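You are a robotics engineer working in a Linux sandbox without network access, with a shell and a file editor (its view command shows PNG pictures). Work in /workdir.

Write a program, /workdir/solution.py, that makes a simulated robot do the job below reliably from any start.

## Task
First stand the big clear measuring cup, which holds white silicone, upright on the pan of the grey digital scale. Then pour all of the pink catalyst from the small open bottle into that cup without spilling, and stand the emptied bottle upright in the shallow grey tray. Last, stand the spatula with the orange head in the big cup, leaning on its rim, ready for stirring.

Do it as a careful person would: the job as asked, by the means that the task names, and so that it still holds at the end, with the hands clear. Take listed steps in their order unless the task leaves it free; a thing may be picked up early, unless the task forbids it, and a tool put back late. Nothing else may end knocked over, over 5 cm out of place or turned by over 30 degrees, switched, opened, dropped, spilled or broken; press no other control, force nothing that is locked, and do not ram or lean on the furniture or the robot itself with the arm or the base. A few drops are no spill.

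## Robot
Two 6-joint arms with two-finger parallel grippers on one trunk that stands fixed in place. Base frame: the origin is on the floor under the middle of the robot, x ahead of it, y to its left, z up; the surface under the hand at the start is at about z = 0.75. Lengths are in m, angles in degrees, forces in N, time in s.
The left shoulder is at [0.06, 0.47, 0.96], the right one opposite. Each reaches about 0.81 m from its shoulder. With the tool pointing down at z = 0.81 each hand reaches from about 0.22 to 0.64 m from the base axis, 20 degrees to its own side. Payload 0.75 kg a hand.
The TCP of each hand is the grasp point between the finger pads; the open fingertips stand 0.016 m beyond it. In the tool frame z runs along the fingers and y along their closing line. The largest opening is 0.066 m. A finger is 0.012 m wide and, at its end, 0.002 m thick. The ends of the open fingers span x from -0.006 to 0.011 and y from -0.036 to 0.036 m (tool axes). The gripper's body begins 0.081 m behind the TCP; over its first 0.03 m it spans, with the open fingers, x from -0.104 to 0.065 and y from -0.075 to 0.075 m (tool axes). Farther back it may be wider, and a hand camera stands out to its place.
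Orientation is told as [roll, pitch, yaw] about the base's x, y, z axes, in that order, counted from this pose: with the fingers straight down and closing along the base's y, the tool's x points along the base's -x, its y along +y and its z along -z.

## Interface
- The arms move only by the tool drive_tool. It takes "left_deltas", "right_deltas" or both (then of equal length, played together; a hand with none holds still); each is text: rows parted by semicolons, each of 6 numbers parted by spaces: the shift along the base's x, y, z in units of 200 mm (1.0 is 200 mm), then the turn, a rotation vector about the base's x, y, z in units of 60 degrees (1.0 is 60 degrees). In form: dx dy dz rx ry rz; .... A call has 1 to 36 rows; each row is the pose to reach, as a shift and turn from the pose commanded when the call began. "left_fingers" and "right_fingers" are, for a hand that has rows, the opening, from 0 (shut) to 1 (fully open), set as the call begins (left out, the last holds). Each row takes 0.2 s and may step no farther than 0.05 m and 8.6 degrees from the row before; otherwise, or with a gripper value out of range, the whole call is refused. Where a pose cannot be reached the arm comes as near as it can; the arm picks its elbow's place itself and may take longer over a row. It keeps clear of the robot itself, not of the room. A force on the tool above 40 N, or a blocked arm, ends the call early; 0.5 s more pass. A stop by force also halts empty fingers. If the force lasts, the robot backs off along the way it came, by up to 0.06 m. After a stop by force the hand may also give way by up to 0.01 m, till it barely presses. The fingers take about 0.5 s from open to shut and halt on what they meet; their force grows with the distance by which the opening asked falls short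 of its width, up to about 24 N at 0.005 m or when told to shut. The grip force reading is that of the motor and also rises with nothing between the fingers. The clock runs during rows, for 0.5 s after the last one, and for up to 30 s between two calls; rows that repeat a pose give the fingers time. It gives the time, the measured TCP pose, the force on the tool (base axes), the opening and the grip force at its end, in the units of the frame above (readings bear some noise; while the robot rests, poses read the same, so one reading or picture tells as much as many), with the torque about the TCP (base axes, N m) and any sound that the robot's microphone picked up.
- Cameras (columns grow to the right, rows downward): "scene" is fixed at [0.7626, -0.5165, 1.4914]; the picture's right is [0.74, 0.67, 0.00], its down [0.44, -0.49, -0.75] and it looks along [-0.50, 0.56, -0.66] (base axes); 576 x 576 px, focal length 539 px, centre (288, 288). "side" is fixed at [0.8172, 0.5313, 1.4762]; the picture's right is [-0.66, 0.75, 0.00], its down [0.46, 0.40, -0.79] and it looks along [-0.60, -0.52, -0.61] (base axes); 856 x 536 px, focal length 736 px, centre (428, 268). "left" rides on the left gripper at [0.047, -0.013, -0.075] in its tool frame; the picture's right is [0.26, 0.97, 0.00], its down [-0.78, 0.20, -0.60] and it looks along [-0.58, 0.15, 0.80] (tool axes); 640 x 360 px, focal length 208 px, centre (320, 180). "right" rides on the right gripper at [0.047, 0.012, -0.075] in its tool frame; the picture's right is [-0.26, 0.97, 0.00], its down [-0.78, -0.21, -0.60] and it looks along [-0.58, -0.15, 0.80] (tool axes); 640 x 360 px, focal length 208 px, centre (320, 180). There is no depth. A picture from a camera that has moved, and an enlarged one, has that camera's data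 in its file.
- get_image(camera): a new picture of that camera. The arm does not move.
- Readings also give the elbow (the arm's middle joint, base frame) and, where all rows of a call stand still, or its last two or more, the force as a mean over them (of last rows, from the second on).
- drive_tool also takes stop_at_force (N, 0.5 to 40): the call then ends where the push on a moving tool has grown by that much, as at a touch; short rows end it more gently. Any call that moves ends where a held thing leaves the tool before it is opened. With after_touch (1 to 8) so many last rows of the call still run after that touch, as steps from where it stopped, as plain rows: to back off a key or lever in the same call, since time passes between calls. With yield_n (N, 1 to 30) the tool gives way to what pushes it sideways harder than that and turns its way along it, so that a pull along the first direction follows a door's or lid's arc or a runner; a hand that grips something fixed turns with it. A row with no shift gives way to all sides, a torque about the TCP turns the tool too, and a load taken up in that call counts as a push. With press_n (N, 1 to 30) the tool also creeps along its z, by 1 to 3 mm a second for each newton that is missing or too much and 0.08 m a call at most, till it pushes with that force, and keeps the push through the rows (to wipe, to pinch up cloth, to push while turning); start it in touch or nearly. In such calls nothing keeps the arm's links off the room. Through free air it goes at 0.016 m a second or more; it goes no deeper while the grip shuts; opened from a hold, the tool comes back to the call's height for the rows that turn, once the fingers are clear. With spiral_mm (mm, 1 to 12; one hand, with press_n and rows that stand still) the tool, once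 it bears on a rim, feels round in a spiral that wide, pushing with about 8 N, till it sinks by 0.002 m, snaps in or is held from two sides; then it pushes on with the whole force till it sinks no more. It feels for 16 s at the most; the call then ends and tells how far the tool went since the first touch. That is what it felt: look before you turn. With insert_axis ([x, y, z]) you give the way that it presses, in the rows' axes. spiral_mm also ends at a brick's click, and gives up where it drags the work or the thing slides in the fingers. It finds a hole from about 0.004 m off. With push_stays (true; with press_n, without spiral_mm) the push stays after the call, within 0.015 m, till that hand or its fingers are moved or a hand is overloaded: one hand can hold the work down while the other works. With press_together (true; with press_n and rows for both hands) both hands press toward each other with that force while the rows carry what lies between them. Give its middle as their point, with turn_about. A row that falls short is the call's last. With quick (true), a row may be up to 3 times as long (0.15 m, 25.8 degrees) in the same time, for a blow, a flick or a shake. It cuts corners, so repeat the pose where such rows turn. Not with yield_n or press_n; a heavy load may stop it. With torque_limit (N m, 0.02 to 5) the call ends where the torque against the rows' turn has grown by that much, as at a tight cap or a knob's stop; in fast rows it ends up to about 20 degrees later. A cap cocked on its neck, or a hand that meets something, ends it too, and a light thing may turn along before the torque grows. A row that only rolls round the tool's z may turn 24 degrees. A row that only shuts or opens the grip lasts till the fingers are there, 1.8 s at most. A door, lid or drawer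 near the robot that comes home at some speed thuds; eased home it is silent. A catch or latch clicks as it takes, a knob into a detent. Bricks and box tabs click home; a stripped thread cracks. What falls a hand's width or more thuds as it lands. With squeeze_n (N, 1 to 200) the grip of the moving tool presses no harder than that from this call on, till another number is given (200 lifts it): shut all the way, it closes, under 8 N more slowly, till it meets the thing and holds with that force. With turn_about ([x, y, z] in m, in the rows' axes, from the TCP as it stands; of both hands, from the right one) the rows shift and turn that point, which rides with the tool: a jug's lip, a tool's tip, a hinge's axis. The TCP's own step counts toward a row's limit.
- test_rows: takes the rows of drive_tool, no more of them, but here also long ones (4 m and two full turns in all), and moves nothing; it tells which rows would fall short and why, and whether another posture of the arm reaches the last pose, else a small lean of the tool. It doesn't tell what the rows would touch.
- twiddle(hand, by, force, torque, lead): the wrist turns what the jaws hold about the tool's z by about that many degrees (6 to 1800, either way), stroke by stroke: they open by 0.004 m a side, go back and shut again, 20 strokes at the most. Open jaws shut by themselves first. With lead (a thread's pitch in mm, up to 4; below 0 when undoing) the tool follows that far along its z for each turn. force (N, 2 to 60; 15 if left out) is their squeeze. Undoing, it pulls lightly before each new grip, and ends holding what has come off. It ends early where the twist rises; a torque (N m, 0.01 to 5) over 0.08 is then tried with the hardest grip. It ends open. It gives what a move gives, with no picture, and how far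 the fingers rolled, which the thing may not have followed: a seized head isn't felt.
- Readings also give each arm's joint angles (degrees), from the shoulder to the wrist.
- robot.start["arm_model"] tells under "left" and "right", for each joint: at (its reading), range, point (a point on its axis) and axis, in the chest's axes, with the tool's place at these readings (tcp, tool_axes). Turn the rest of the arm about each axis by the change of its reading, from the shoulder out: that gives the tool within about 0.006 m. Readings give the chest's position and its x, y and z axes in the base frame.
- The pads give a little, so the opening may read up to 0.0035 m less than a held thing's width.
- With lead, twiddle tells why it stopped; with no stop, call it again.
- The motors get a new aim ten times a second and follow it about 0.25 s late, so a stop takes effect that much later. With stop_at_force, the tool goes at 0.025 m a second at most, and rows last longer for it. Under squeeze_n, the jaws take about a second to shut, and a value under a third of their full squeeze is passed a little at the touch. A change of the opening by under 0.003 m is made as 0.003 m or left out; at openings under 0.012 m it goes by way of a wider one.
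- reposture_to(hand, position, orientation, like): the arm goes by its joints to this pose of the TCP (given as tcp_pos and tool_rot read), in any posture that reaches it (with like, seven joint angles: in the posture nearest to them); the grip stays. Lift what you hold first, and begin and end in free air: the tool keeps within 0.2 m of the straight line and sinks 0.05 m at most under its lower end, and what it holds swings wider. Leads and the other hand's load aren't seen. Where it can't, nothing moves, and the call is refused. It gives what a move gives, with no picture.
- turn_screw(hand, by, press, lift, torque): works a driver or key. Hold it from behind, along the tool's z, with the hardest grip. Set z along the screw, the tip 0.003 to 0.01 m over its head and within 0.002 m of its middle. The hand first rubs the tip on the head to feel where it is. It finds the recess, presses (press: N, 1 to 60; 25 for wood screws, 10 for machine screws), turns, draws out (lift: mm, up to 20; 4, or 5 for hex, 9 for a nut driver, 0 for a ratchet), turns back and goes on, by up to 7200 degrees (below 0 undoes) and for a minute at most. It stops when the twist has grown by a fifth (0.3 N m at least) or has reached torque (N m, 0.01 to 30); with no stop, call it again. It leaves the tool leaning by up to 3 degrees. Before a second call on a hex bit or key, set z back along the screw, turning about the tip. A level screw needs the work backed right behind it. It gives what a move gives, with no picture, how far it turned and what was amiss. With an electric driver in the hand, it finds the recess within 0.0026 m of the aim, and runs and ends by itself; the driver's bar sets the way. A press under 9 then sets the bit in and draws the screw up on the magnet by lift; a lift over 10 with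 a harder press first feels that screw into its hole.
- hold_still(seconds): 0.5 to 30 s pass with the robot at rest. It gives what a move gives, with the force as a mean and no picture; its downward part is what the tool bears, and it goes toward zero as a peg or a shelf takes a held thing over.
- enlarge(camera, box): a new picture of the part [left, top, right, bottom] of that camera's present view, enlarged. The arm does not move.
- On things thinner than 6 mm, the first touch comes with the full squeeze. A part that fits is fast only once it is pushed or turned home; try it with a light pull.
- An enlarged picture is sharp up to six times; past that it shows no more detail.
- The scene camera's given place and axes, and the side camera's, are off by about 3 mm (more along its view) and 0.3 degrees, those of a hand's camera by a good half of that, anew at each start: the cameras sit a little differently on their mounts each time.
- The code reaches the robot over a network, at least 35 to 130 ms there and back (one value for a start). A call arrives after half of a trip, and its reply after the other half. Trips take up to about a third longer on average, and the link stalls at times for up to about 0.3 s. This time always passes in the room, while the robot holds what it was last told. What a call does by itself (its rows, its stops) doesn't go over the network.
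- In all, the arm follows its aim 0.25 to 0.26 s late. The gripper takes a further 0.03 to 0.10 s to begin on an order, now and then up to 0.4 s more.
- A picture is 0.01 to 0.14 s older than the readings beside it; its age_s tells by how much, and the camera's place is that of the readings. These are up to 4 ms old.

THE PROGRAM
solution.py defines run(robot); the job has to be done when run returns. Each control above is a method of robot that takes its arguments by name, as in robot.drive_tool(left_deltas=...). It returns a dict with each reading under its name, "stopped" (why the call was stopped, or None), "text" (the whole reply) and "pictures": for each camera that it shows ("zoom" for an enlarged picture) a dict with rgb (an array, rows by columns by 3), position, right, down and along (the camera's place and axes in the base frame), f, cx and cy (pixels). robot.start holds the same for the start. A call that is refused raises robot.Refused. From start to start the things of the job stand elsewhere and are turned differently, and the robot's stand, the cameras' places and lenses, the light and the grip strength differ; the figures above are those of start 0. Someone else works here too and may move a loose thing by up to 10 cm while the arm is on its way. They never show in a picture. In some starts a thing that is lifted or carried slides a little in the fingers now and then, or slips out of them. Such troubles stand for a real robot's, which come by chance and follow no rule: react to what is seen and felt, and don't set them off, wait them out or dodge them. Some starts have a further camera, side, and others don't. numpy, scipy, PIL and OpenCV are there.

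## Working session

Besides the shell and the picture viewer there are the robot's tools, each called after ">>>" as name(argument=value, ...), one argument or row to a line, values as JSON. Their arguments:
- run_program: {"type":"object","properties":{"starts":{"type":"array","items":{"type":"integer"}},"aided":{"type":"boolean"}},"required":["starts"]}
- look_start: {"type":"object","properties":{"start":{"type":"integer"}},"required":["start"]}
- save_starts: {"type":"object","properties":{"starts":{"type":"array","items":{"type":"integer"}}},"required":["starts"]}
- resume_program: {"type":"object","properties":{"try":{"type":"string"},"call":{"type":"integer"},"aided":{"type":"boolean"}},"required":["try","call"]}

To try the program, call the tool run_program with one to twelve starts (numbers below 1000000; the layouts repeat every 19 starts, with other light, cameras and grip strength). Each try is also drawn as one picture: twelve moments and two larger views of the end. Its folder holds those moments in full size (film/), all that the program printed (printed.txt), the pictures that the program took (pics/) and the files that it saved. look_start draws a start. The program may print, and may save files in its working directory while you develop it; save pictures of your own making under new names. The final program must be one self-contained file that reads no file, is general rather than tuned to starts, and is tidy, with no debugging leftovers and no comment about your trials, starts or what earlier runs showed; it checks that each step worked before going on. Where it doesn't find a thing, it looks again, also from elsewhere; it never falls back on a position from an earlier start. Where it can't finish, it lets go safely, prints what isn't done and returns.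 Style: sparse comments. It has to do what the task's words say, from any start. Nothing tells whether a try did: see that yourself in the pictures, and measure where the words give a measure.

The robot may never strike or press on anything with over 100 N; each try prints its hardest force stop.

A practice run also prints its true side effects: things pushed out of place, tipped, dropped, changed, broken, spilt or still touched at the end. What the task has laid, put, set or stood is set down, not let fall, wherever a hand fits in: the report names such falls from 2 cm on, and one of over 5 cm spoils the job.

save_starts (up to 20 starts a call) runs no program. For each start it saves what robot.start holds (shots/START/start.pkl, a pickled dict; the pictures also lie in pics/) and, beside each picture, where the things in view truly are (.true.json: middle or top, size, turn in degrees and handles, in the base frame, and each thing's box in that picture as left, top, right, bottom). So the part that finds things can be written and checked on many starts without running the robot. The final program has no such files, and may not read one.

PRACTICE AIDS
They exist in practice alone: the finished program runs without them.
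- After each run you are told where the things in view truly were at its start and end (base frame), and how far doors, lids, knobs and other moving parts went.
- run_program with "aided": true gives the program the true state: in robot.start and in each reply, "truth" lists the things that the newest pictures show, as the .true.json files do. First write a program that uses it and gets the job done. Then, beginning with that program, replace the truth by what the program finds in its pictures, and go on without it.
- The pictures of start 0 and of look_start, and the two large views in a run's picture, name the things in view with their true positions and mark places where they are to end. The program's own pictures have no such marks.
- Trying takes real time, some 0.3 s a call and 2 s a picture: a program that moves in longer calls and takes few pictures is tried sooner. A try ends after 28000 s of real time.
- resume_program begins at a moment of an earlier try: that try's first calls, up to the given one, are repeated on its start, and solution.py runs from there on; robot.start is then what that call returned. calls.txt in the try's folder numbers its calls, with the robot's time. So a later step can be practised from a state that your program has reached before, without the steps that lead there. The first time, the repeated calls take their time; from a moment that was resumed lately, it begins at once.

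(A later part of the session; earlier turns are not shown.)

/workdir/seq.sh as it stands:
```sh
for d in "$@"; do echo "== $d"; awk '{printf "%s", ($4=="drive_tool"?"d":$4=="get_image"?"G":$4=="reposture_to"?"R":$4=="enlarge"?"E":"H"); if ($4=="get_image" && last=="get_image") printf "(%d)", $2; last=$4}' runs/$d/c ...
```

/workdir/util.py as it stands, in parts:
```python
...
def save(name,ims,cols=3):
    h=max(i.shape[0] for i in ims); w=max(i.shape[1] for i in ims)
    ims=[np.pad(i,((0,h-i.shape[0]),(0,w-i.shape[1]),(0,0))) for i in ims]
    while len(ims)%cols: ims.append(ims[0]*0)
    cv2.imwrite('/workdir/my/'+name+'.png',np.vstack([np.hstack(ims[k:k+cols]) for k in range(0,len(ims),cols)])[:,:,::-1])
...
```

```bash
cd /workdir && cat src_048/d_job.py
```

```text
# ---------------------------------------------------------------- the job

CUP_GRIP, CUP_WALL = 0.087, 0.0435
BOTTLE_GRIP, BOTTLE_DEPTH, BOTTLE_PITCH, POUR_PITCH = 0.052, 0.008, 36, 5
SPATULA_GRIP = 0.165
HALF_OPEN, SHUT = 0.6, 0.001
OFF_PAN, CLEAR_OF_DECK = 0.035, 0.2
MISHAPS_BORNE, SAME_MISHAPS_BORNE = 10, 4


class Load:
    """A thing in the fingers: where it came from, and its pose in the tool's axes."""

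    def __init__(self, arm, thing, pose, widths, opening):
        self.arm, self.thing, self.widths, self.opening = arm, thing, widths, opening
        self.source, (self.pitch, self.roll) = pose.p, arm.wanted[3:]
        frame, place = arm.frame(arm.wanted), flat(arm.wanted) + arm.p[2] * Z
        self.first = self.grip = Pose(frame.T @ (pose.p - place), frame.T @ pose.R)

    def seize(self):
        self.arm.fingers(0)
        self.check()
        self.first = self.grip

    def shows(self):
        """Whether the fingers' opening and the hand's camera both show the thing; its pose is brought up to date."""
        seen = self.widths[0] < self.arm.width < self.widths[1] and self.arm.held(self.thing, self.grip)
        self.grip = seen or self.grip
        return bool(seen)

    def check(self, limit=np.inf):
        """Follows a slide between the pads; one beyond the limit calls for a new grip."""
        if not self.shows():
            raise Mishap(f"the {self.thing.name} does not sit in the grip as it should")
        if slide(self.first, self.grip) > limit:
            raise Mishap(f"the {self.thing.name} has slid in the fingers")

    def point(self, own):
        return self.grip.p + self.grip.R @ own

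    def standing(self, place):
        """The stance in which the thing stands at this place as it stood before."""
        turned = Rotation.from_matrix(self.grip.R @ self.first.R.T).as_rotvec(degrees=True)[1]
        pitch = self.pitch + np.clip(-turned * np.cos(np.radians(self.roll)), -8, 20)
        return self.arm.bringing(self.grip.p, place, pitch, self.roll)


class Job:
    def __init__(self, robot):
        self.robot = robot
        self.left, self.right = Arm(robot, "left"), Arm(robot, "right")
        self.room = RoomCameras(robot)
        self.scale = self.cup = self.tray = self.load = None
        self.cup_look, self.bottle_look, self.spatula_put_in = CUP, BOTTLE, False
        self.to_do = [self.stand_cup_on_scale, self.pour_catalyst_into_cup,
                      self.stand_bottle_in_tray, self.stand_spatula_in_cup]

    # ------------------------------------------------------------ finding

    def floor(self, thing, x, y):
        if self.scale is None or thing is SCALE:
            return TABLE + 0 * x
        return TABLE + PAN_HEIGHT * (np.maximum(abs(x - self.scale.p[0]), abs(y - self.scale.p[1])) < PAN_HALF)

    def locate(self, thing, arm):
        pose = self.room.find(thing, self.floor)
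        if pose is None:
            arm.park()
            pose = (self.room.find(thing, self.floor) or self.room.comb(thing, self.floor)
                    or arm.look_around(thing, self.floor))
        if pose is None:
            raise Mishap(f"the {thing.name} is not to be found")
        return pose

    def visit(self, arm, thing, stance_for):
        """Goes to look at the thing with the hand's camera."""
        pose = self.locate(thing, arm)
        arm.travel(stance_for(pose))
        pose = arm.sight(thing, pose, learn=True)
        if pose is None:
            raise Mishap(f"the {thing.name} is not where it was")
        return pose

    @staticmethod
    def home_in(arm, thing, pose, stance_for):
        for _ in range(3):
            arm.settle(stance_for(pose), within=0.005)
            guess, pose = pose, arm.sight(thing, pose)
            if pose is None:
                raise Mishap(f"the {thing.name} is not where it was")
            if apart(pose.p, guess.p) < 0.008:
                break
        return pose

    def follow_up(self, thing, pose):
        """The same pose, or the thing's new one if it has been moved to somewhere near."""
        nearby = pose.p[:2, None] + [-0.11, 0.11]
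        now = None if self.room.still_see(thing, pose) else self.room.find(thing, self.floor, nearby)
        return now if now and apart(now.p, pose.p) > 0.015 else pose

    def cup_has_moved(self):
        before, self.cup = self.cup, self.follow_up(self.cup_look, self.cup)
        if apart(self.cup.p, self.scale.p) > OFF_PAN:
            self.to_do.insert(0, self.stand_cup_on_scale)
            raise Mishap("the cup is off the pan")
        return self.cup is not before

    def tray_has_moved(self):
        before, self.tray = self.tray, self.follow_up(TRAY, self.tray)
        return self.tray is not before

    # ------------------------------------------------------------ holding

    def pick_up(self, arm, thing, pose, widths, opening, under_deck=0.0):
        """Shuts the fingers if the thing is still between them, and lifts it a little to try the grip."""
        now = arm.sight(thing, pose)
        if now is None or apart(now.p, pose.p) > 0.012:
            raise Mishap(f"the {thing.name} is not between the fingers")
        self.load = Load(arm, thing, pose, widths, opening)
        self.load.seize()
        if under_deck > 0:
            self.load.source = pose.p + under_deck * X
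            arm.settle(self.load.standing(self.load.source + 0.005 * Z), 0.4, 0.008)
        arm.rise(arm.p[2] + 0.028, 0.4)
        self.load.check(0.012)

    def set_down(self, place):
        if abs(self.load.arm.touch_down(self.load.standing(place))) > 0.015:
            raise Mishap(f"the {self.load.thing.name} does not rest where it should")
        self.release()

    def release(self, opening=None):
        self.load.arm.fingers(opening or self.load.opening)
        self.load = None

    def put_back(self):
        """Sets down what the hand still holds; where its seat is in doubt, the hand feels its way from higher up."""
        load, arm = self.load, self.load.arm
        home = load.standing(load.source)
        if arm.width > SHUT and np.linalg.norm(arm.p - home[:3]) > 0.008:
            if apart(arm.p, home) > 0.04:
                if load.thing is SPATULA and arm.wanted[3] < 45:
                    arm.rise(1.12, 0.5)
                elif load.thing is BARE_BOTTLE:
                    arm.go(np.r_[arm.wanted[:4], home[4]] + 0.04 * UP)
                arm.withdraw()
                arm.go(arm.overhead(home), 0.6)
            if arm.p[2] > home[2] + 0.08:
                arm.settle(home + 0.07 * UP, 0.6)
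            margin = 0.014 if load.shows() else 0.07
            arm.touch_down(load.standing(load.source), margin)
        self.release()

    def clear_hands(self):
        for _ in range(3):
            try:
                if self.load:
                    self.put_back()
                self.left.park()
                self.right.park()
                return
            except Mishap:
                continue

    # ------------------------------------------------------------ the cup

    def stand_cup_on_scale(self):
        arm, thing = self.left, self.cup_look

        def pinch(foot, side, above):
            """One finger inside the cup and one outside; side 0 is the near wall."""
            place = foot - turn(Z, side) @ arm.outward(foot) * CUP_WALL + (CUP_GRIP + above) * Z
            roll = wrap(90 - side + arm.heading(place) - arm.heading(foot))
            return stance(place, 90 - 4 * np.cos(np.radians(side)), roll)

        def side_for(cup):
            return 0 if apart(cup.p, arm.shoulder) > 0.25 and cup.p[0] > 0.27 else 180

        def pan():
            return flat(self.scale.p) + (TABLE + PAN_HEIGHT) * Z

        arm.fingers(HALF_OPEN)
        self.cup = None
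        self.scale = self.scale or self.visit(arm, SCALE, lambda scale: pinch(scale.p, 30, 0.125))
        cup = self.visit(arm, thing, lambda cup: pinch(cup.p, side_for(cup), 0.09))
        side = 0 if arm.wanted[4] > 0 else 180
        cup = self.home_in(arm, thing, cup, lambda cup: pinch(cup.p, side, 0.07))
        arm.settle(pinch(cup.p, side, 0), 0.5)
        self.pick_up(arm, thing, cup, (SHUT, 0.012), HALF_OPEN)
        arm.rise(self.load.standing(pan())[2] + 0.04, 0.4)
        self.load.check(0.02)
        self.scale = self.follow_up(SCALE, self.scale)
        arm.settle(self.load.standing(pan() + 0.04 * Z), 0.5)
        self.load.check()
        if arm.sight(COVERED_SCALE, self.scale) is None:
            self.scale = None
            raise Mishap("the pan is not under the cup")
        self.set_down(pan())
        arm.settle(arm.wanted + 0.085 * UP, 0.5, 0.015)
        cup = arm.sight(thing, Pose(pan(), np.eye(3)))
        arm.park()
        self.scale = self.follow_up(SCALE, self.scale)
        if apart((cup or self.locate(thing, arm)).p, pan()) > 0.025:
            raise Mishap("the cup does not stand well on the pan")

    # ------------------------------------------------------------ the bottle

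    def face_cup(self):
        """Looks at the cup from where the right hand will work over it."""
        arm = self.right
        self.cup = self.cup or self.visit(
            arm, self.cup_look, lambda cup: stance(cup.p - 0.05 * arm.outward(cup.p) + 0.22 * Z, POUR_PITCH, -160))

    def face_tray(self):
        arm = self.right
        self.tray = self.tray or self.visit(
            arm, TRAY, lambda tray: stance(tray.p - 0.04 * arm.outward(tray.p) + 0.2 * Z, 25, -160))

    def take_bottle(self):
        arm, thing = self.right, self.bottle_look

        def behind(bottle, distance):
            radius = max(apart(bottle.p, arm.shoulder) + BOTTLE_DEPTH - distance, 0.29)
            place = arm.at(radius, arm.heading(bottle.p), bottle.p[2] + BOTTLE_GRIP + 0.3 * distance)
            return stance(place, BOTTLE_PITCH, 0)

        arm.fingers(1)
        bottle = self.visit(arm, thing, lambda bottle: behind(bottle, 0.11))
        bottle = self.home_in(arm, thing, bottle, lambda bottle: behind(bottle, 0.06))
        arm.settle(behind(bottle, 0), 0.4)
        self.pick_up(arm, BARE_BOTTLE, bottle, (0.03, 0.05), 1)
        clear = arm.wanted[:3] - 0.02 * arm.outward(arm.p) - 0.015 * arm.leftward(arm.p)
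        arm.settle(stance(flat(clear) + 1.0 * Z, BOTTLE_PITCH, 0), 0.5, 0.015)
        self.load.check(0.02)

    def pour_catalyst_into_cup(self):
        arm = self.right

        def tipped(roll, above):
            """Rolled on its side, the hand is pitched more steeply to keep its rail off the cup's rim."""
            spout, pitch = self.load.point((BOTTLE_HEIGHT + 0.016) * Z), np.interp(-roll, [110, 170], [16, POUR_PITCH])
            s = arm.bringing(spout, self.cup.p - 0.01 * arm.outward(self.cup.p), pitch, roll)
            s[2] = self.cup.p[2] + CUP_HEIGHT + above
            return s

        arm.fingers(1)
        self.face_tray()
        self.face_cup()
        self.take_bottle()
        self.cup_has_moved()
        for _ in range(3):
            arm.settle(tipped(0, 0.11), 0.5, 0.01)
            self.load.check(0.02)
            arm.go(tipped(-25, 0.095), 0.5)
            arm.settle(tipped(-50, 0.075), 0.5)
            if not self.cup_has_moved():
                break
            arm.rise(arm.wanted[2] + 0.05, 0.5)
        self.load.check()
        for roll in range(-65, -171, -15):
            arm.correct(0.7)
            arm.go(tipped(roll, 0.075), 0.35)
            if roll < -100:
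                self.cup_look, self.bottle_look = MIXTURE, BARE_BOTTLE
        self.let_drain()
        arm.settle(tipped(-170, 0.11), 0.5, 0.015)
        for roll in (-130, -90, -50, 0):
            arm.correct(0.7)
            arm.go(tipped(roll, 0.11))

    def let_drain(self):
        """Waits until no catalyst shows in the shoulder of the upturned bottle."""
        shoulder = np.array([[self.load.point(p) for p in np.r_[ring(0.004, 0.084), ring(0.008, 0.078)]]])
        for _ in range(4):
            self.robot.hold_still(seconds=5)
            if self.right.own_view().share_of(PINK, shoulder)[0] < 0.4:
                return
        raise Mishap("catalyst still shows in the bottle")

    def spot_in_tray(self):
        """Near the tray's middle, but within the arm's reach and out of the hand's way to the cup."""
        shifts = np.array(patch(np.linspace(-0.04, 0.04, 17), np.linspace(-0.012, 0.012, 5), 0))
        spots = flat(self.tray.p) + shifts @ self.tray.R.T + (TABLE + TRAY_FLOOR) * Z
        costs = [np.linalg.norm(shift) + 6 * max(0.295 - spot[0], 0) + 3 * max(0.19 - apart(spot, self.scale.p), 0)
                 for shift, spot in zip(shifts, spots)]
        return spots[np.argmin(costs)]

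    def stand_bottle_in_tray(self):
        arm = self.right
        if self.load is None:
            self.take_bottle()
        self.load.check()
        arm.go(self.load.standing(self.spot_in_tray() + 0.19 * Z), 0.6)
        self.tray_has_moved()
        for _ in range(3):
            self.load.check()
            arm.settle(self.load.standing(self.spot_in_tray() + 0.055 * Z), 0.6)
            if not self.tray_has_moved():
                break
        self.load.check()
        spot = self.spot_in_tray()
        self.set_down(spot)
        start, back = arm.wanted, np.r_[-arm.outward(arm.p), 0, 0]
        arm.go(start + 0.06 * UP + 0.035 * back, 0.4)
        arm.settle(start + 0.07 * UP + 0.1 * back, 0.6, 0.015)
        bottle = arm.sight(BARE_BOTTLE, Pose(spot, np.eye(3)))
        arm.park()
        self.tray_has_moved()
        room = np.array([TRAY_LENGTH, TRAY_WIDTH]) / 2 - BOTTLE_RADIUS
        bottle = bottle or self.locate(BARE_BOTTLE, arm)
        if np.any(abs((bottle.p - self.tray.p) @ self.tray.R)[:2] > room):
            raise Mishap("the bottle does not stand in the tray")

    # ------------------------------------------------------------ the spatula

    def take_spatula(self):
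        arm = self.right

        def over(spatula, above):
            place = flat(spatula.p + spatula.R[:, 0] * (SPATULA_LENGTH / 2 - SPATULA_GRIP))
            roll = wrap(arm.heading(place) - bearing(spatula.R[:, 0]))
            return stance(place + (spatula.p[2] + FINGERTIP + above) * Z, 90, roll)

        arm.fingers(HALF_OPEN)
        spatula = self.visit(arm, SPATULA, lambda spatula: over(spatula, 0.13))
        spatula = self.home_in(arm, SPATULA, spatula, lambda spatula: over(spatula, 0.055))
        arm.settle(over(spatula, 0.04))
        arm.touch_down(over(spatula, 0), margin=0.012, relief=0.003)
        nearest = spatula.p[0] - abs(spatula.R[0, 0]) * SPATULA_LENGTH / 2
        self.pick_up(arm, SPATULA, spatula, (0.005, 0.019), HALF_OPEN, under_deck=CLEAR_OF_DECK - nearest)

    def put_spatula_in(self):
        arm = self.right

        def tip_at(height, pitch, across=0.0):
            """The head hangs down; the handle leans away from the hand and toward one finger."""
            lean = unit(1.8 * arm.outward(self.cup.p) + side * arm.leftward(self.cup.p))
            tip = self.load.point([SPATULA_LENGTH / 2, 0, 0.004])
            pivoted = np.clip(np.degrees(np.arcsin(self.load.grip.R[2, 0])), -10, 10)
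            return arm.bringing(tip, self.cup.p + height * Z - across * lean, pitch + pivoted, side * 168)

        self.face_cup()
        self.take_spatula()
        side = 1 if arm.wanted[4] > 0 else -1
        arm.withdraw()
        arm.go(stance(arm.at(0.42, arm.heading(arm.p), 1.06), 90, side * 168))
        self.cup_has_moved()
        arm.go(stance(arm.at(0.45, arm.heading(self.cup.p), 1.13), 15, side * 168), 0.7)
        for _ in range(3):
            self.load.check()
            arm.settle(tip_at(CUP_HEIGHT + 0.035, 5), 0.5)
            if not self.cup_has_moved():
                break
        self.load.check()
        arm.settle(tip_at(CUP_HEIGHT + 0.025, 5), 0.5)
        arm.settle(tip_at(0.07, 14, 0.005), 0.4)
        arm.settle(tip_at(0.025, 19, 0.017), 0.4)
        if arm.touch_down(tip_at(0.003, 20, 0.019)) > 0.04:
            raise Mishap("the spatula has not reached the bottom of the cup")
        self.release(1)
        self.spatula_put_in = True
        self.robot.hold_still(seconds=2)
        arm.go(arm.wanted + np.r_[arm.R @ [0.08, 0, -0.03], 0, 0], 0.4)
        arm.settle(stance(self.cup.p - 0.13 * arm.outward(self.cup.p) + 0.3 * Z, *arm.wanted[3:]), 0.6, 0.02)
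        arm.park()

    def stand_spatula_in_cup(self):
        if not self.spatula_put_in:
            self.put_spatula_in()
        self.cup = self.follow_up(self.cup_look, self.cup)
        if not self.spatula_leans_in_cup():
            self.spatula_put_in = False
            raise Mishap("the spatula does not stand in the cup")
        if apart(self.cup.p, self.scale.p) > OFF_PAN:
            print("Not done: the cup has not stayed on the pan")

    def spatula_leans_in_cup(self):
        """Looks for the handle along every line that rises from the cup's bottom over its rim."""
        rims = np.vstack([ring(CUP_RIM - inset, CUP_HEIGHT, np.arange(0, 360, 4)) for inset in (0.002, 0.008)])
        tips = np.vstack([ring(radius, 0.003, np.arange(0, 360, 20)) for radius in (0.015, 0.03)])
        ways = rims[:, None] - tips
        ways /= np.linalg.norm(ways, axis=2, keepdims=True)
        lines = (tips[:, None] + ways[:, :, None] * np.linspace(0.13, 0.21, 12)[:, None]).reshape(-1, 12, 3)
        for name in self.room.views:
            view = self.room.close_up(name, self.cup.p + 0.1 * Z, 0.14)
            cup, score = view.fit_on_table(self.cup_look, self.cup)
            if view.share_of(TEAL, lines + (cup if score > self.cup_look.enough else self.cup).p).max() > 0.6:
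                return True
        return False


def run(robot):
    job, mishaps = Job(robot), []
    job.clear_hands()
    while job.to_do and len(mishaps) < MISHAPS_BORNE:
        step = job.to_do[0]
        try:
            step()
            job.to_do.remove(step)
        except Mishap as mishap:
            mishaps.append(str(mishap))
            job.clear_hands()
            if job.load or mishaps[-SAME_MISHAPS_BORNE:] == [str(mishap)] * SAME_MISHAPS_BORNE:
                break
    if job.to_do:
        print("Not done:", ", ".join(step.__name__.replace("_", " ") for step in job.to_do), f"({mishaps[-1]})")
```

```bash
cd /workdir && cp src/d_job.py /tmp/d_job_experimental.py && cp src_048/d_job.py src/d_job.py && sh build.sh final && md5sum solution.py src_048/solution_final.py
```

```text
1113 solution.py
718ff27d6c766de5bc79761fc1f5b002  solution.py
718ff27d6c766de5bc79761fc1f5b002  src_048/solution_final.py
```

>>> run_program(
  starts=[138,139,140,141,142,143,144,145],
)

```text
start 138: the program ran to its end; ended at 336 s after 251 calls; force stops 0; side effects: none; picture: runs/057_start138/film.png
truly, at the start (base frame, m): big measuring cup middle [0.517, 0.29, 0.811], turned -73.0 degrees; scale pan top [0.492, 0.1, 0.775], turned -88.0 degrees; catalyst bottle middle [0.593, -0.148, 0.804], turned 74.0 degrees; drying tray middle [0.363, -0.112, 0.761], turned -45.0 degrees; mixing spatula middle [0.492, -0.263, 0.754], turned -171.0 degrees; scale tare key middle [0.401, 0.053, 0.772], slid to -0.0 (shut 0.0, open 0.002); scale power key middle [0.401, 0.147, 0.772], slid to -0.0 (shut 0.0, open 0.002); digital scale middle [0.47, 0.1, 0.762], turned -90.0 degrees
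truly, at the end (base frame, m): big measuring cup middle [0.492, 0.098, 0.836], turned -90.0 degrees; scale pan top [0.492, 0.1, 0.775], turned -88.0 degrees; catalyst bottle middle [0.361, -0.114, 0.808], turned 88.0 degrees; drying tray middle [0.365, -0.11, 0.761], turned -45.0 degrees; mixing spatula middle [0.516, 0.107, 0.874], turned -160.0 degrees; hot glue stick middle [0.38, -0.575, 0.755], turned -15.0 degrees; hot glue stick middle [0.37, -0.605, 0.755], turned -2.0 degrees; used stick with cured rubber on it middle [0.5, -0.6, 0.751], turned -78.0 degrees; scale power key middle [0.401, 0.147, 0.772], slid to -0.0 (shut 0.0, open 0.002)
truly, parts that move: scale tare key slides from 0 (shut) to 2 (open) mm: -0 at the start, -0 to -0 on the way, -0 at the end; scale power key slides from 0 (shut) to 2 (open) mm: -0 at the start, -0 to -0 on the way, -0 at the end

start 139: the program ran to its end; ended at 331 s after 256 calls; force stops 0; side effects: none; picture: runs/057_start139/film.png
truly, at the start (base frame, m): big measuring cup middle [0.443, 0.26, 0.811], turned 70.0 degrees; scale pan top [0.442, 0.1, 0.775], turned -88.0 degrees; catalyst bottle middle [0.454, -0.047, 0.804], turned -75.0 degrees; drying tray middle [0.308, -0.079, 0.761], turned 175.0 degrees; mixing spatula middle [0.416, -0.306, 0.754], turned -7.0 degrees; scale power key middle [0.351, 0.147, 0.772], slid to -0.0 (shut 0.0, open 0.002); scale tare key middle [0.351, 0.053, 0.772], slid to -0.0 (shut 0.0, open 0.002); digital scale middle [0.42, 0.1, 0.762], turned -90.0 degrees
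truly, at the end (base frame, m): big measuring cup middle [0.441, 0.098, 0.836], turned 70.0 degrees; scale pan top [0.442, 0.1, 0.775], turned -88.0 degrees; catalyst bottle middle [0.309, -0.071, 0.808], turned -65.0 degrees; drying tray middle [0.309, -0.077, 0.761], turned 175.0 degrees; mixing spatula middle [0.446, 0.124, 0.874], turned -100.0 degrees; hot glue stick middle [0.33, -0.575, 0.755], turned -15.0 degrees; hot glue stick middle [0.32, -0.605, 0.755], turned -2.0 degrees; used stick with cured rubber on it middle [0.45, -0.6, 0.751], turned -78.0 degrees; scale power key middle [0.351, 0.147, 0.772], slid to -0.0 (shut 0.0, open 0.002); silicone can cap middle [0.66, -0.236, 0.92], turned -82.0 degrees; small measuring cup middle [0.63, -0.425, 0.788], turned -70.0 degrees
truly, parts that move: scale power key slides from 0 (shut) to 2 (open) mm: -0 at the start, -0 to -0 on the way, -0 at the end; scale tare key slides from 0 (shut) to 2 (open) mm: -0 at the start, -0 to -0 on the way, -0 at the end

start 140: the program ran to its end; ended at 352 s after 260 calls; force stops 0; side effects: none; picture: runs/057_start140/film.png
truly, at the start (base frame, m): big measuring cup middle [0.404, 0.28, 0.811], turned -14.0 degrees; scale pan top [0.392, 0.1, 0.775], turned -88.0 degrees; catalyst bottle middle [0.495, -0.13, 0.804], turned -125.0 degrees; drying tray middle [0.335, -0.109, 0.761], turned -42.0 degrees; mixing spatula middle [0.433, -0.356, 0.754], turned -115.0 degrees; scale power key middle [0.301, 0.147, 0.772], slid to -0.0 (shut 0.0, open 0.002); scale tare key middle [0.301, 0.053, 0.772], slid to -0.0 (shut 0.0, open 0.002); digital scale middle [0.37, 0.1, 0.762], turned -90.0 degrees; silicone can cap middle [0.61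, -0.236, 0.92], turned -82.0 degrees
truly, at the end (base frame, m): big measuring cup middle [0.391, 0.099, 0.836], turned -20.0 degrees; scale pan top [0.392, 0.1, 0.775], turned -88.0 degrees; catalyst bottle middle [0.332, -0.109, 0.808], turned -107.0 degrees; drying tray middle [0.336, -0.107, 0.761], turned -42.0 degrees; mixing spatula middle [0.387, 0.124, 0.874], turned -82.0 degrees; hot glue stick middle [0.28, -0.575, 0.755], turned -15.0 degrees; hot glue stick middle [0.27, -0.605, 0.755], turned -2.0 degrees; used stick with cured rubber on it middle [0.4, -0.6, 0.751], turned -78.0 degrees; silicone can cap middle [0.61, -0.236, 0.92], turned -82.0 degrees; small measuring cup middle [0.58, -0.425, 0.788], turned -70.0 degrees; scale power key middle [0.301, 0.147, 0.772], slid to -0.0 (shut 0.0, open 0.002); can of silicone middle [0.615, -0.268, 0.843], turned -82.0 degrees; glue gun trigger middle [0.31, -0.747, 0.766], turned to -0.0 degrees (shut 0.0, open 20.0)
truly, parts that move: scale power key slides from 0 (shut) to 2 (open) mm: -0 at the start, -0 to -0 on the way, -0 at the end; scale tare key slides from 0 (shut) to 2 (open) mm: -0 at the start, -0 to -0 on the way, -0 at the end; glue gun trigger turns from 0 (shut) to 20 (open) degrees: -0 at the start, -0 to -0 on the way, -0 at the end; degasser pump key slides from 0 (shut) to 2 (open) mm: -0 at the start, -0 to -0 on the way, -0 at the end

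start 141: the program ran to its end; ended at 324 s after 241 calls; force stops 0; side effects: none; picture: runs/057_start141/film.png
truly, at the start (base frame, m): big measuring cup middle [0.486, 0.244, 0.811], turned 167.0 degrees; scale pan top [0.392, 0.05, 0.775], turned -88.0 degrees; catalyst bottle middle [0.544, -0.073, 0.804], turned -124.0 degrees; drying tray middle [0.409, -0.137, 0.761], turned 101.0 degrees; mixing spatula middle [0.281, -0.357, 0.754], turned -55.0 degrees; scale power key middle [0.301, 0.097, 0.772], slid to -0.0 (shut 0.0, open 0.002); scale tare key middle [0.301, 0.003, 0.772], slid to -0.0 (shut 0.0, open 0.002); digital scale middle [0.37, 0.05, 0.762], turned -90.0 degrees; silicone can cap middle [0.61, -0.286, 0.92], turned -82.0 degrees
truly, at the end (base frame, m): big measuring cup middle [0.395, 0.047, 0.836], turned 155.0 degrees; scale pan top [0.392, 0.05, 0.775], turned -88.0 degrees; catalyst bottle middle [0.412, -0.14, 0.808], turned -120.0 degrees; drying tray middle [0.411, -0.135, 0.761], turned 101.0 degrees; mixing spatula middle [0.397, 0.073, 0.874], turned -94.0 degrees; silicone can cap middle [0.61, -0.286, 0.92], turned -82.0 degrees; hot glue stick middle [0.28, -0.625, 0.755], turned -15.0 degrees; hot glue stick middle [0.27, -0.655, 0.755], turned -2.0 degrees; used stick with cured rubber on it middle [0.4, -0.65, 0.751], turned -78.0 degrees; small measuring cup middle [0.58, -0.475, 0.788], turned -70.0 degrees; can of silicone middle [0.615, -0.318, 0.843], turned -82.0 degrees; microfibre cloth middle [0.565, 0.568, 0.761], its own corners [[0.489, 0.651, 0.753], [0.486, 0.641, 0.759], [0.473, 0.636, 0.762], [0.495, 0.652, 0.77]], 27% lying open; notebook middle [0.315, 0.735, 0.756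], turned 7.0 degrees
truly, parts that move: scale power key slides from 0 (shut) to 2 (open) mm: -0 at the start, -0 to -0 on the way, -0 at the end; scale tare key slides from 0 (shut) to 2 (open) mm: -0 at the start, -0 to -0 on the way, -0 at the end

start 142: the program ran to its end; ended at 318 s after 246 calls; force stops 0; side effects: none; picture: runs/057_start142/film.png
truly, at the start (base frame, m): big measuring cup middle [0.302, 0.36, 0.811], turned -105.0 degrees; scale pan top [0.392, 0.15, 0.775], turned -88.0 degrees; catalyst bottle middle [0.506, 0.091, 0.804], turned 121.0 degrees; drying tray middle [0.365, -0.024, 0.761], turned -9.0 degrees; mixing spatula middle [0.353, -0.187, 0.754], turned -171.0 degrees; scale power key middle [0.301, 0.197, 0.772], slid to -0.0 (shut 0.0, open 0.002); hot glue stick middle [0.28, -0.525, 0.755], turned -15.0 degrees; scale tare key middle [0.301, 0.103, 0.772], slid to -0.0 (shut 0.0, open 0.002); hot glue stick middle [0.27, -0.555, 0.755], turned -2.0 degrees; digital scale middle [0.37, 0.15, 0.762], turned -90.0 degrees; used stick with cured rubber on it middle [0.4, -0.55, 0.751], turned -78.0 degrees
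truly, at the end (base frame, m): big measuring cup middle [0.393, 0.142, 0.836], turned -124.0 degrees; scale pan top [0.392, 0.15, 0.775], turned -88.0 degrees; catalyst bottle middle [0.364, -0.032, 0.808], turned 126.0 degrees; drying tray middle [0.366, -0.023, 0.761], turned -9.0 degrees; mixing spatula middle [0.413, 0.158, 0.874], turned -141.0 degrees; hot glue stick middle [0.28, -0.525, 0.755], turned -15.0 degrees; hot glue stick middle [0.27, -0.555, 0.755], turned -2.0 degrees; used stick with cured rubber on it middle [0.4, -0.55, 0.751], turned -78.0 degrees; scale power key middle [0.301, 0.197, 0.772], slid to -0.0 (shut 0.0, open 0.002); small measuring cup middle [0.58, -0.375, 0.788], turned -70.0 degrees; glue gun trigger middle [0.31, -0.697, 0.766], turned to -0.0 degrees (shut 0.0, open 20.0); cordless glue gun middle [0.303, -0.705, 0.766], turned -70.0 degrees; silicone can cap middle [0.61, -0.186, 0.92], turned -82.0 degrees; digital scale middle [0.37, 0.15, 0.762], turned -90.0 degrees; can of silicone middle [0.615, -0.218, 0.843], turned -82.0 degrees; scale tare key middle [0.301, 0.103, 0.772], slid to -0.0 (shut 0.0, open 0.002)
truly, parts that move: scale power key slides from 0 (shut) to 2 (open) mm: -0 at the start, -0 to -0 on the way, -0 at the end; scale tare key slides from 0 (shut) to 2 (open) mm: -0 at the start, -0 to -0 on the way, -0 at the end; glue gun trigger turns from 0 (shut) to 20 (open) degrees: -0 at the start, -0 to -0 on the way, -0 at the end

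start 143: the program ran to its end; ended at 320 s after 247 calls; force stops 0; side effects: none; picture: runs/057_start143/film.png
truly, at the start (base frame, m): big measuring cup middle [0.322, 0.272, 0.811], turned 116.0 degrees; scale pan top [0.392, 0.1, 0.775], turned -88.0 degrees; catalyst bottle middle [0.425, -0.048, 0.804], turned 72.0 degrees; drying tray middle [0.373, -0.161, 0.761], turned -11.0 degrees; mixing spatula middle [0.445, -0.326, 0.754], turned -172.0 degrees; scale power key middle [0.301, 0.147, 0.772], slid to -0.0 (shut 0.0, open 0.002); scale tare key middle [0.301, 0.053, 0.772], slid to -0.0 (shut 0.0, open 0.002); digital scale middle [0.37, 0.1, 0.762], turned -90.0 degrees; silicone can cap middle [0.61, -0.236, 0.92], turned -82.0 degrees
truly, at the end (base frame, m): big measuring cup middle [0.392, 0.092, 0.836], turned 103.0 degrees; scale pan top [0.392, 0.1, 0.775], turned -88.0 degrees; catalyst bottle middle [0.376, -0.159, 0.808], turned 67.0 degrees; drying tray middle [0.374, -0.16, 0.761], turned -11.0 degrees; mixing spatula middle [0.415, 0.105, 0.874], turned -150.0 degrees; hot glue stick middle [0.28, -0.575, 0.755], turned -15.0 degrees; hot glue stick middle [0.27, -0.605, 0.755], turned -2.0 degrees; used stick with cured rubber on it middle [0.4, -0.6, 0.751], turned -78.0 degrees; silicone can cap middle [0.61, -0.236, 0.92], turned -82.0 degrees; small measuring cup middle [0.58, -0.425, 0.788], turned -70.0 degrees; scale power key middle [0.301, 0.147, 0.772], slid to -0.0 (shut 0.0, open 0.002); can of silicone middle [0.615, -0.268, 0.843], turned -82.0 degrees; glue gun trigger middle [0.31, -0.747, 0.766], turned to -0.0 degrees (shut 0.0, open 20.0)
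truly, parts that move: scale power key slides from 0 (shut) to 2 (open) mm: -0 at the start, -0 to -0 on the way, -0 at the end; scale tare key slides from 0 (shut) to 2 (open) mm: -0 at the start, -0 to -0 on the way, -0 at the end; glue gun trigger turns from 0 (shut) to 20 (open) degrees: -0 at the start, -0 to -0 on the way, -0 at the end; degasser door turns from 0 (shut) to 105 (open) degrees: 0 at the start, 0 to 0 on the way, 0 at the end

start 144: the program ran to its end; ended at 330 s after 248 calls; force stops 0; side effects: none; picture: runs/057_start144/film.png
truly, at the start (base frame, m): big measuring cup middle [0.516, 0.272, 0.811], turned -69.0 degrees; scale pan top [0.392, 0.1, 0.775], turned -88.0 degrees; catalyst bottle middle [0.501, -0.09, 0.804], turned 34.0 degrees; drying tray middle [0.301, -0.087, 0.761], turned 87.0 degrees; mixing spatula middle [0.296, -0.307, 0.754], turned 77.0 degrees; scale power key middle [0.301, 0.147, 0.772], slid to -0.0 (shut 0.0, open 0.002); scale tare key middle [0.301, 0.053, 0.772], slid to -0.0 (shut 0.0, open 0.002); digital scale middle [0.37, 0.1, 0.762], turned -90.0 degrees; silicone can cap middle [0.61, -0.236, 0.92], turned -82.0 degrees
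truly, at the end (base frame, m): big measuring cup middle [0.394, 0.093, 0.836], turned -83.0 degrees; scale pan top [0.392, 0.1, 0.775], turned -88.0 degrees; catalyst bottle middle [0.304, -0.082, 0.808], turned 52.0 degrees; drying tray middle [0.302, -0.085, 0.761], turned 87.0 degrees; mixing spatula middle [0.413, 0.11, 0.874], turned -138.0 degrees; hot glue stick middle [0.28, -0.575, 0.755], turned -15.0 degrees; hot glue stick middle [0.27, -0.605, 0.755], turned -2.0 degrees; used stick with cured rubber on it middle [0.4, -0.6, 0.751], turned -78.0 degrees; silicone can cap middle [0.61, -0.236, 0.92], turned -82.0 degrees; small measuring cup middle [0.58, -0.425, 0.788], turned -70.0 degrees; scale power key middle [0.301, 0.147, 0.772], slid to -0.0 (shut 0.0, open 0.002); can of silicone middle [0.615, -0.268, 0.843], turned -82.0 degrees; glue gun trigger middle [0.31, -0.747, 0.766], turned to -0.0 degrees (shut 0.0, open 20.0)
truly, parts that move: scale power key slides from 0 (shut) to 2 (open) mm: -0 at the start, -0 to -0 on the way, -0 at the end; scale tare key slides from 0 (shut) to 2 (open) mm: -0 at the start, -0 to -0 on the way, -0 at the end; glue gun trigger turns from 0 (shut) to 20 (open) degrees: -0 at the start, -0 to -0 on the way, -0 at the end

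start 145: the program ran to its end; ended at 324 s after 251 calls; force stops 0; side effects: none; picture: runs/057_start145/film.png
truly, at the start (base frame, m): big measuring cup middle [0.374, 0.285, 0.811], turned -124.0 degrees; scale pan top [0.492, 0.1, 0.775], turned -88.0 degrees; catalyst bottle middle [0.534, -0.045, 0.804], turned -112.0 degrees; drying tray middle [0.381, -0.092, 0.761], turned -177.0 degrees; mixing spatula middle [0.532, -0.301, 0.754], turned -127.0 degrees; scale power key middle [0.401, 0.147, 0.772], slid to -0.0 (shut 0.0, open 0.002); scale tare key middle [0.401, 0.053, 0.772], slid to -0.0 (shut 0.0, open 0.002); digital scale middle [0.47, 0.1, 0.762], turned -90.0 degrees
truly, at the end (base frame, m): big measuring cup middle [0.496, 0.095, 0.836], turned -125.0 degrees; scale pan top [0.492, 0.1, 0.775], turned -88.0 degrees; catalyst bottle middle [0.376, -0.093, 0.808], turned -105.0 degrees; drying tray middle [0.383, -0.09, 0.761], turned -177.0 degrees; mixing spatula middle [0.499, 0.121, 0.874], turned -97.0 degrees; hot glue stick middle [0.38, -0.575, 0.755], turned -15.0 degrees; hot glue stick middle [0.37, -0.605, 0.755], turned -2.0 degrees; used stick with cured rubber on it middle [0.5, -0.6, 0.751], turned -78.0 degrees; scale power key middle [0.401, 0.147, 0.772], slid to -0.0 (shut 0.0, open 0.002)
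truly, parts that move: scale power key slides from 0 (shut) to 2 (open) mm: -0 at the start, -0 to -0 on the way, -0 at the end; scale tare key slides from 0 (shut) to 2 (open) mm: -0 at the start, -0 to -0 on the way, -0 at the end
```

```bash
cd /workdir; for d in runs/057_*; do echo "$d: [$(cat $d/printed.txt)]"; done; sh seq.sh $(ls runs | grep ^057); cat endviews.py; python endviews.py 057
```

```text
runs/057_start138: []
runs/057_start139: []
runs/057_start140: []
runs/057_start141: []
runs/057_start142: []
runs/057_start143: []
runs/057_start144: []
runs/057_start145: []
== 057_start138
RRdGG(5)EERdGG(14)G(14)EEdRddGddGdGdGddGdGEdddGG(42)ddddddddddddddddddGdREEGG(67)EEdGG(72)EERdRdGG(87)G(87)EEdRdRddGdGG(99)EEdRdRddGddGdGdGddGdRdGEdddGddRddEGddRddddRddddHGdddRddddGdEGdRdddEGddddddddddddddddGddRdREdGG(243)EERdGddGddddddddddddGdGddGdddEdRdGdddEGddddRdddddddddddddddddddHddREE
== 057_start139
RRdGG(5)EERdGG(15)G(15)EEdRddGdGdGdGddGdGEdddGG(42)ddddddddddddddddddGdREEGG(67)EEdGG(72)EERdRdGG(86)G(86)EEdRdRddGdGG(97)EEdRdRddGddGdGdGddGdRdGEdRddGdddEGddddddddHGddddddGdRdEGdRdddEGdddddddddddddddGddRdREdGG(231)EERdGddGddddddddddGdGdGddddEEGG(269)EEEEdRdGddddEEGG(290)EEEEGdddddddddddddddddddHdRddRdREE
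== 057_start140
RRdGG(5)EERdGG(16)G(16)EEdRddGdGdGdGddGdGEEddGG(42)ddddddddddddddddGdREdGG(67)ERdRdGG(81)G(82)EEdRdRdGdGG(92)EdRdRddGddGdddGdGddGdRdGEdRddGdddEGddddddddHGddddddGdRdEEGdRdddEEGdddddddddddddddGddRdREEdGG(234)EERdGddGdddddddddddGdddRdGG(266)EERdGdGdddddddddddGdGddGdddEdRdGdddEGddddddddddddddddddddHddREE
== 057_start141
RRdGG(6)EERdGG(15)G(16)EEdRddGdGddGdGddGdGEdddGG(44)ddddddddddddddddGdREEGG(68)EEdGG(72)EERdRdGG(87)G(87)EEdRdRdGdGG(98)EEdRdRddGddGddGdGddGdRdGEdRddGdddEGddddddddHGddddddGdRdEGdRdddEGddddddddddddddddGddRdREdGG(235)EERdGdGdddddddddddGdGdGdddEdRdGddddEGdddddddddddddddddddddddHddREE
== 057_start142
RRdGG(4)EERdGG(12)G(12)EEdRdGdGdddGdGdGdGEddddGG(40)ddddddddddddddddGdREEGG(64)EEdGG(68)EERdRdGG(83)G(83)EEdRdRddGdGG(95)EEdRdRddGddGdRdGdGddGdGEEdGdRdddEGddddddddHGddddRddRddGdRdEGdRdddEGddddddddddddddGddRdREdGG(229)EERdGddGddddddddddddGdGddGdddEdRdGddddEGdddddddddddddddddddHdRddRdREE
== 057_start143
RRdGG(5)EERdGG(13)G(13)EEdRddGdGdGdGddGdGEddGG(39)dddddddddddddddddGdREEGG(63)EEdGG(68)EERdRddGG(83)G(83)EEdRdRddGdGG(95)EEdRdRddGddGdGdGddGdRdGEdRdGdddddEGddddddddHGddddddGdRdEGdRdddEGdddddddddddddddGddRdREdGG(227)EERdGdGdddddddddddddddGdGddGdddEddRdGddddEGdddddddddddddddddddddHdRddREE
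== 057_start144
RRdGG(5)ERdGG(15)G(15)EEdRddGddGdGdGddGdGEEddGG(42)dddddddddddddddddddGdREdGG(69)ERdRdGG(82)G(83)EEdRdRddGdGG(94)EEdRdRddGddGddddGdGddGdRdGEdRddGdddEGddddddddHGddddddGdRdEEGdRdddEEGdddddddddddddddddGdRddREEGG(233)EdGG(237)EERdGddGddddddddddddGdGdGdddEdRdGddddEGdddRddddddddddddddddddHddREE
== 057_start145
RRdGG(5)EERdGG(13)G(14)EEdRddGdGdGdGddGdGEddGG(39)ddddddddddddddddGdREEGG(62)EEdGG(67)EERdRdGG(82)G(82)EEdRdRddGdGG(94)EEdRdRddGddGddddGdGddGdRdGEddGdRdddEGdddRdddRddddHGdddRddddGdEGdRdddEGddddddddddddddGddRdREdGG(231)EERdGdGddddddddddddddGdGddGdddEdRdGdRddRddRddRdEGdddddRddddddddddddHddREE
import sys,glob,os
from PIL import Image, ImageDraw
ds=sorted(sum([glob.glob('runs/%s*'%a) for a in sys.argv[1:]],[]))
W=Image.new('RGB',(1600,400*((len(ds)+3)//4)))
for k,d in enumerate(ds):
    f=sorted(glob.glob(d+'/pics/*zoom*.png'))[-1]
    i=Image.open(f).convert('RGB').resize((400,400)); ImageDraw.Draw(i).text((4,4),d[5:],fill=(255,0,0))
    W.paste(i,(400*(k%4),400*(k//4)))
W.save('my/z.png')
```

View /workdir/my/z.png

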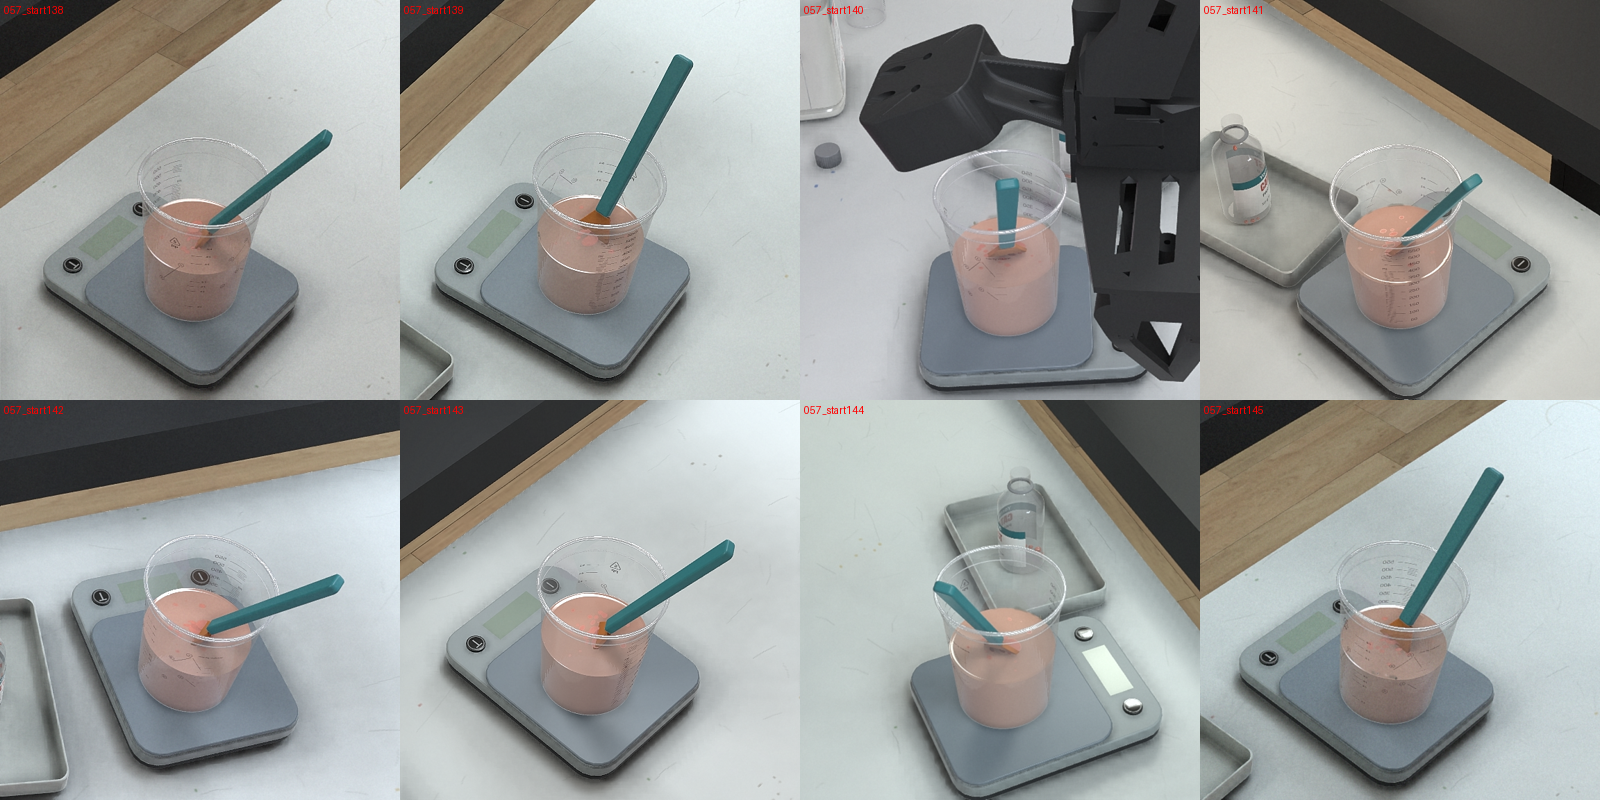

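```bash
cd /workdir && awk '{print substr($0,1,170)}' runs/057_start140/calls.txt | sed -n 186,218p; echo; awk '{print substr($0,1,170)}' runs/057_start139/calls.txt | sed -n 196,232p; ls runs/057_start140/pics | tail -22
```

```text
186 253.8 s drive_tool
187 254.8 s drive_tool
188 255.8 s drive_tool
189 256.8 s drive_tool
190 256.9 s get_image
191 259.1 s drive_tool
192 260.1 s drive_tool
193 262.3 s drive_tool
194 264.9 s reposture_to
195 266.3 s drive_tool
196 266.4 s get_image
197 266.6 s get_image
198 268.5 s enlarge
199 269.0 s enlarge
200 272.3 s reposture_to
201 274.5 s drive_tool
202 274.6 s get_image
203 276.4 s drive_tool
204 276.5 s get_image
205 277.7 s drive_tool
206 278.7 s drive_tool
207 279.9 s drive_tool
208 280.9 s drive_tool
209 282.0 s drive_tool
210 283.0 s drive_tool
211 284.0 s drive_tool
212 284.9 s drive_tool
213 285.9 s drive_tool
214 286.9 s drive_tool
215 287.9 s drive_tool
216 288.0 s get_image
217 289.9 s drive_tool
218 289.9 s get_image

196 253.5 s get_image
197 255.1 s drive_tool
198 255.2 s get_image
199 257.2 s drive_tool
200 258.2 s drive_tool
201 260.4 s drive_tool
202 267.8 s drive_tool
203 267.8 s enlarge
204 268.3 s enlarge
205 268.9 s get_image
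206 269.1 s get_image
207 269.8 s enlarge
208 270.2 s enlarge
209 270.8 s enlarge
210 271.4 s enlarge
211 279.0 s drive_tool
212 279.9 s reposture_to
213 281.2 s drive_tool
214 281.3 s get_image
215 286.4 s drive_tool
216 287.6 s drive_tool
217 288.6 s drive_tool
218 289.5 s drive_tool
219 289.6 s enlarge
220 290.0 s enlarge
221 290.7 s get_image
222 290.9 s get_image
223 291.6 s enlarge
224 292.1 s enlarge
225 292.8 s enlarge
226 293.3 s enlarge
227 294.0 s get_image
228 295.4 s drive_tool
229 296.4 s drive_tool
230 297.4 s drive_tool
231 298.4 s drive_tool
232 300.9 s drive_tool
233_right.json
233_right.png
235_right.json
235_right.png
248_right.json
248_right.png
250_right.json
250_right.png
253_right.json
253_right.png
258_zoom.json
258_zoom.png
262_right.json
262_right.png
267_zoom.json
267_zoom.png
268_right.json
268_right.png
295_zoom.json
295_zoom.png
296_zoom.json
296_zoom.png
```

View /workdir/runs/057_start140/film.png

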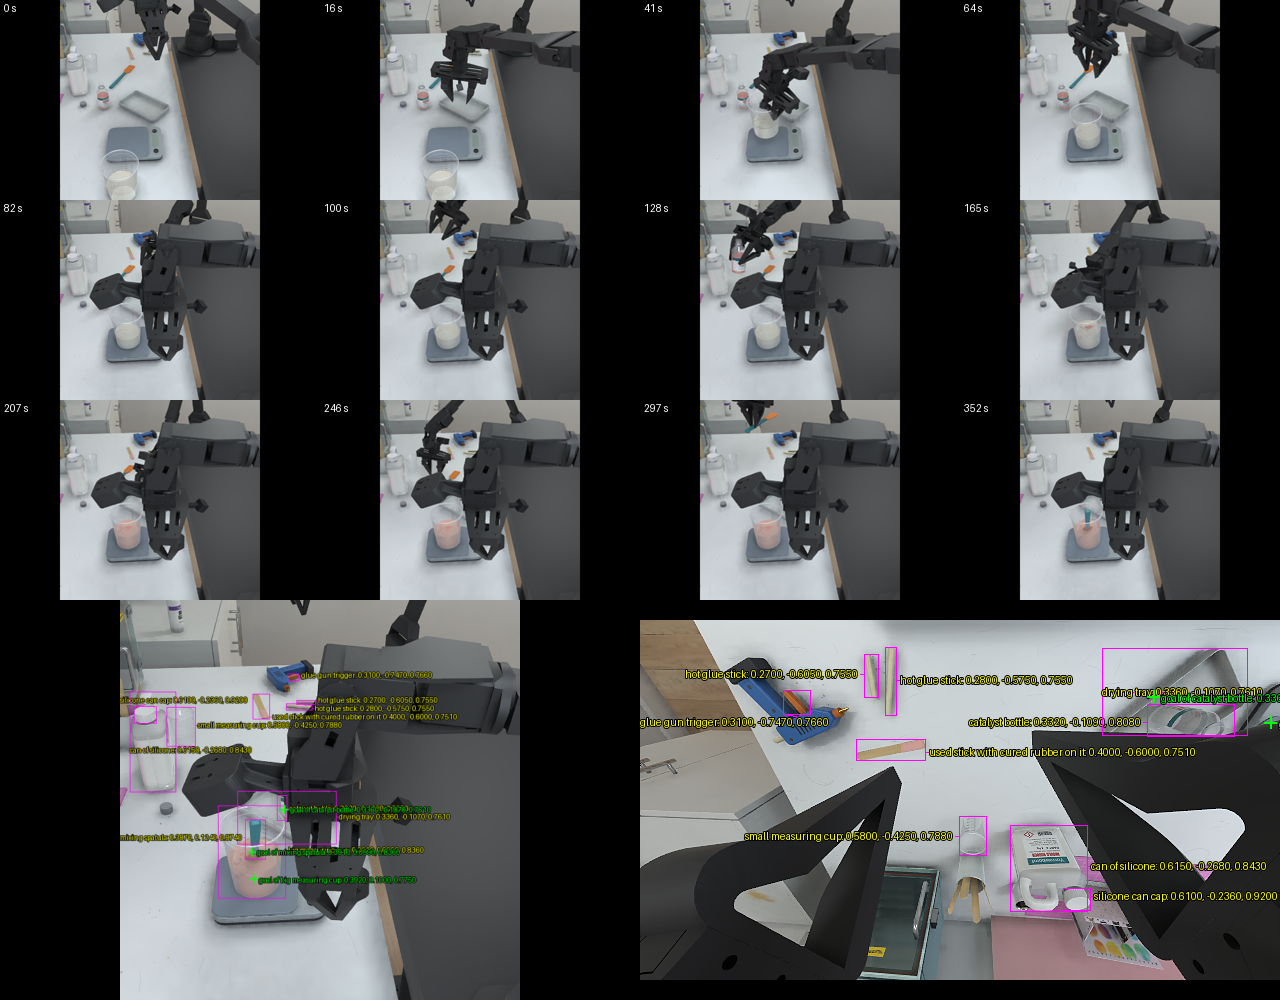

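```bash
cd /workdir && ls runs/057_start140/pics | grep png | tail -22 | tr '\n' ' '; echo; ls runs/057_start139/pics | grep png | tail -24 | tr '\n' ' '; python - <<'E'
import glob
from PIL import Image, ImageDraw
a=sorted(glob.glob('runs/057_start140/pics/*right.png'))[-9:-3]
b=sorted(glob.glob('runs/057_start139/pics/*zoom.png'))[-14:-8]
W=Image.new('RGB',(1590,2*300+265))
for k,f in enumerate(a):
    i=Image.open(f).convert('RGB').resize((530,298)); ImageDraw.Draw(i).text((4,4),f[9:],fill=(255,0,0)); W.paste(i,(530*(k%3),300*(k//3)))
for k,f in enumerate(b):
    i=Image.open(f).convert('RGB').resize((265,265)); ImageDraw.Draw(i).text((4,4),f[9:],fill=(255,0,0)); W.paste(i,(265*k,600))
W.save('my/z2.png')
E
```

```text
198_scene.png 199_side.png 200_zoom.png 201_zoom.png 204_right.png 207_right.png 220_right.png 227_scene.png 228_side.png 229_zoom.png 230_zoom.png 233_right.png 235_right.png 248_right.png 250_right.png 253_right.png 258_zoom.png 262_right.png 267_zoom.png 268_right.png 295_zoom.png 296_zoom.png 
211_right.png 223_right.png 225_right.png 227_right.png 233_zoom.png 234_zoom.png 235_scene.png 236_side.png 237_zoom.png 238_zoom.png 239_zoom.png 240_zoom.png 244_right.png 250_zoom.png 251_zoom.png 252_scene.png 253_side.png 254_zoom.png 255_zoom.png 256_zoom.png 257_zoom.png 258_right.png 288_zoom.png 289_zoom.png 
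```

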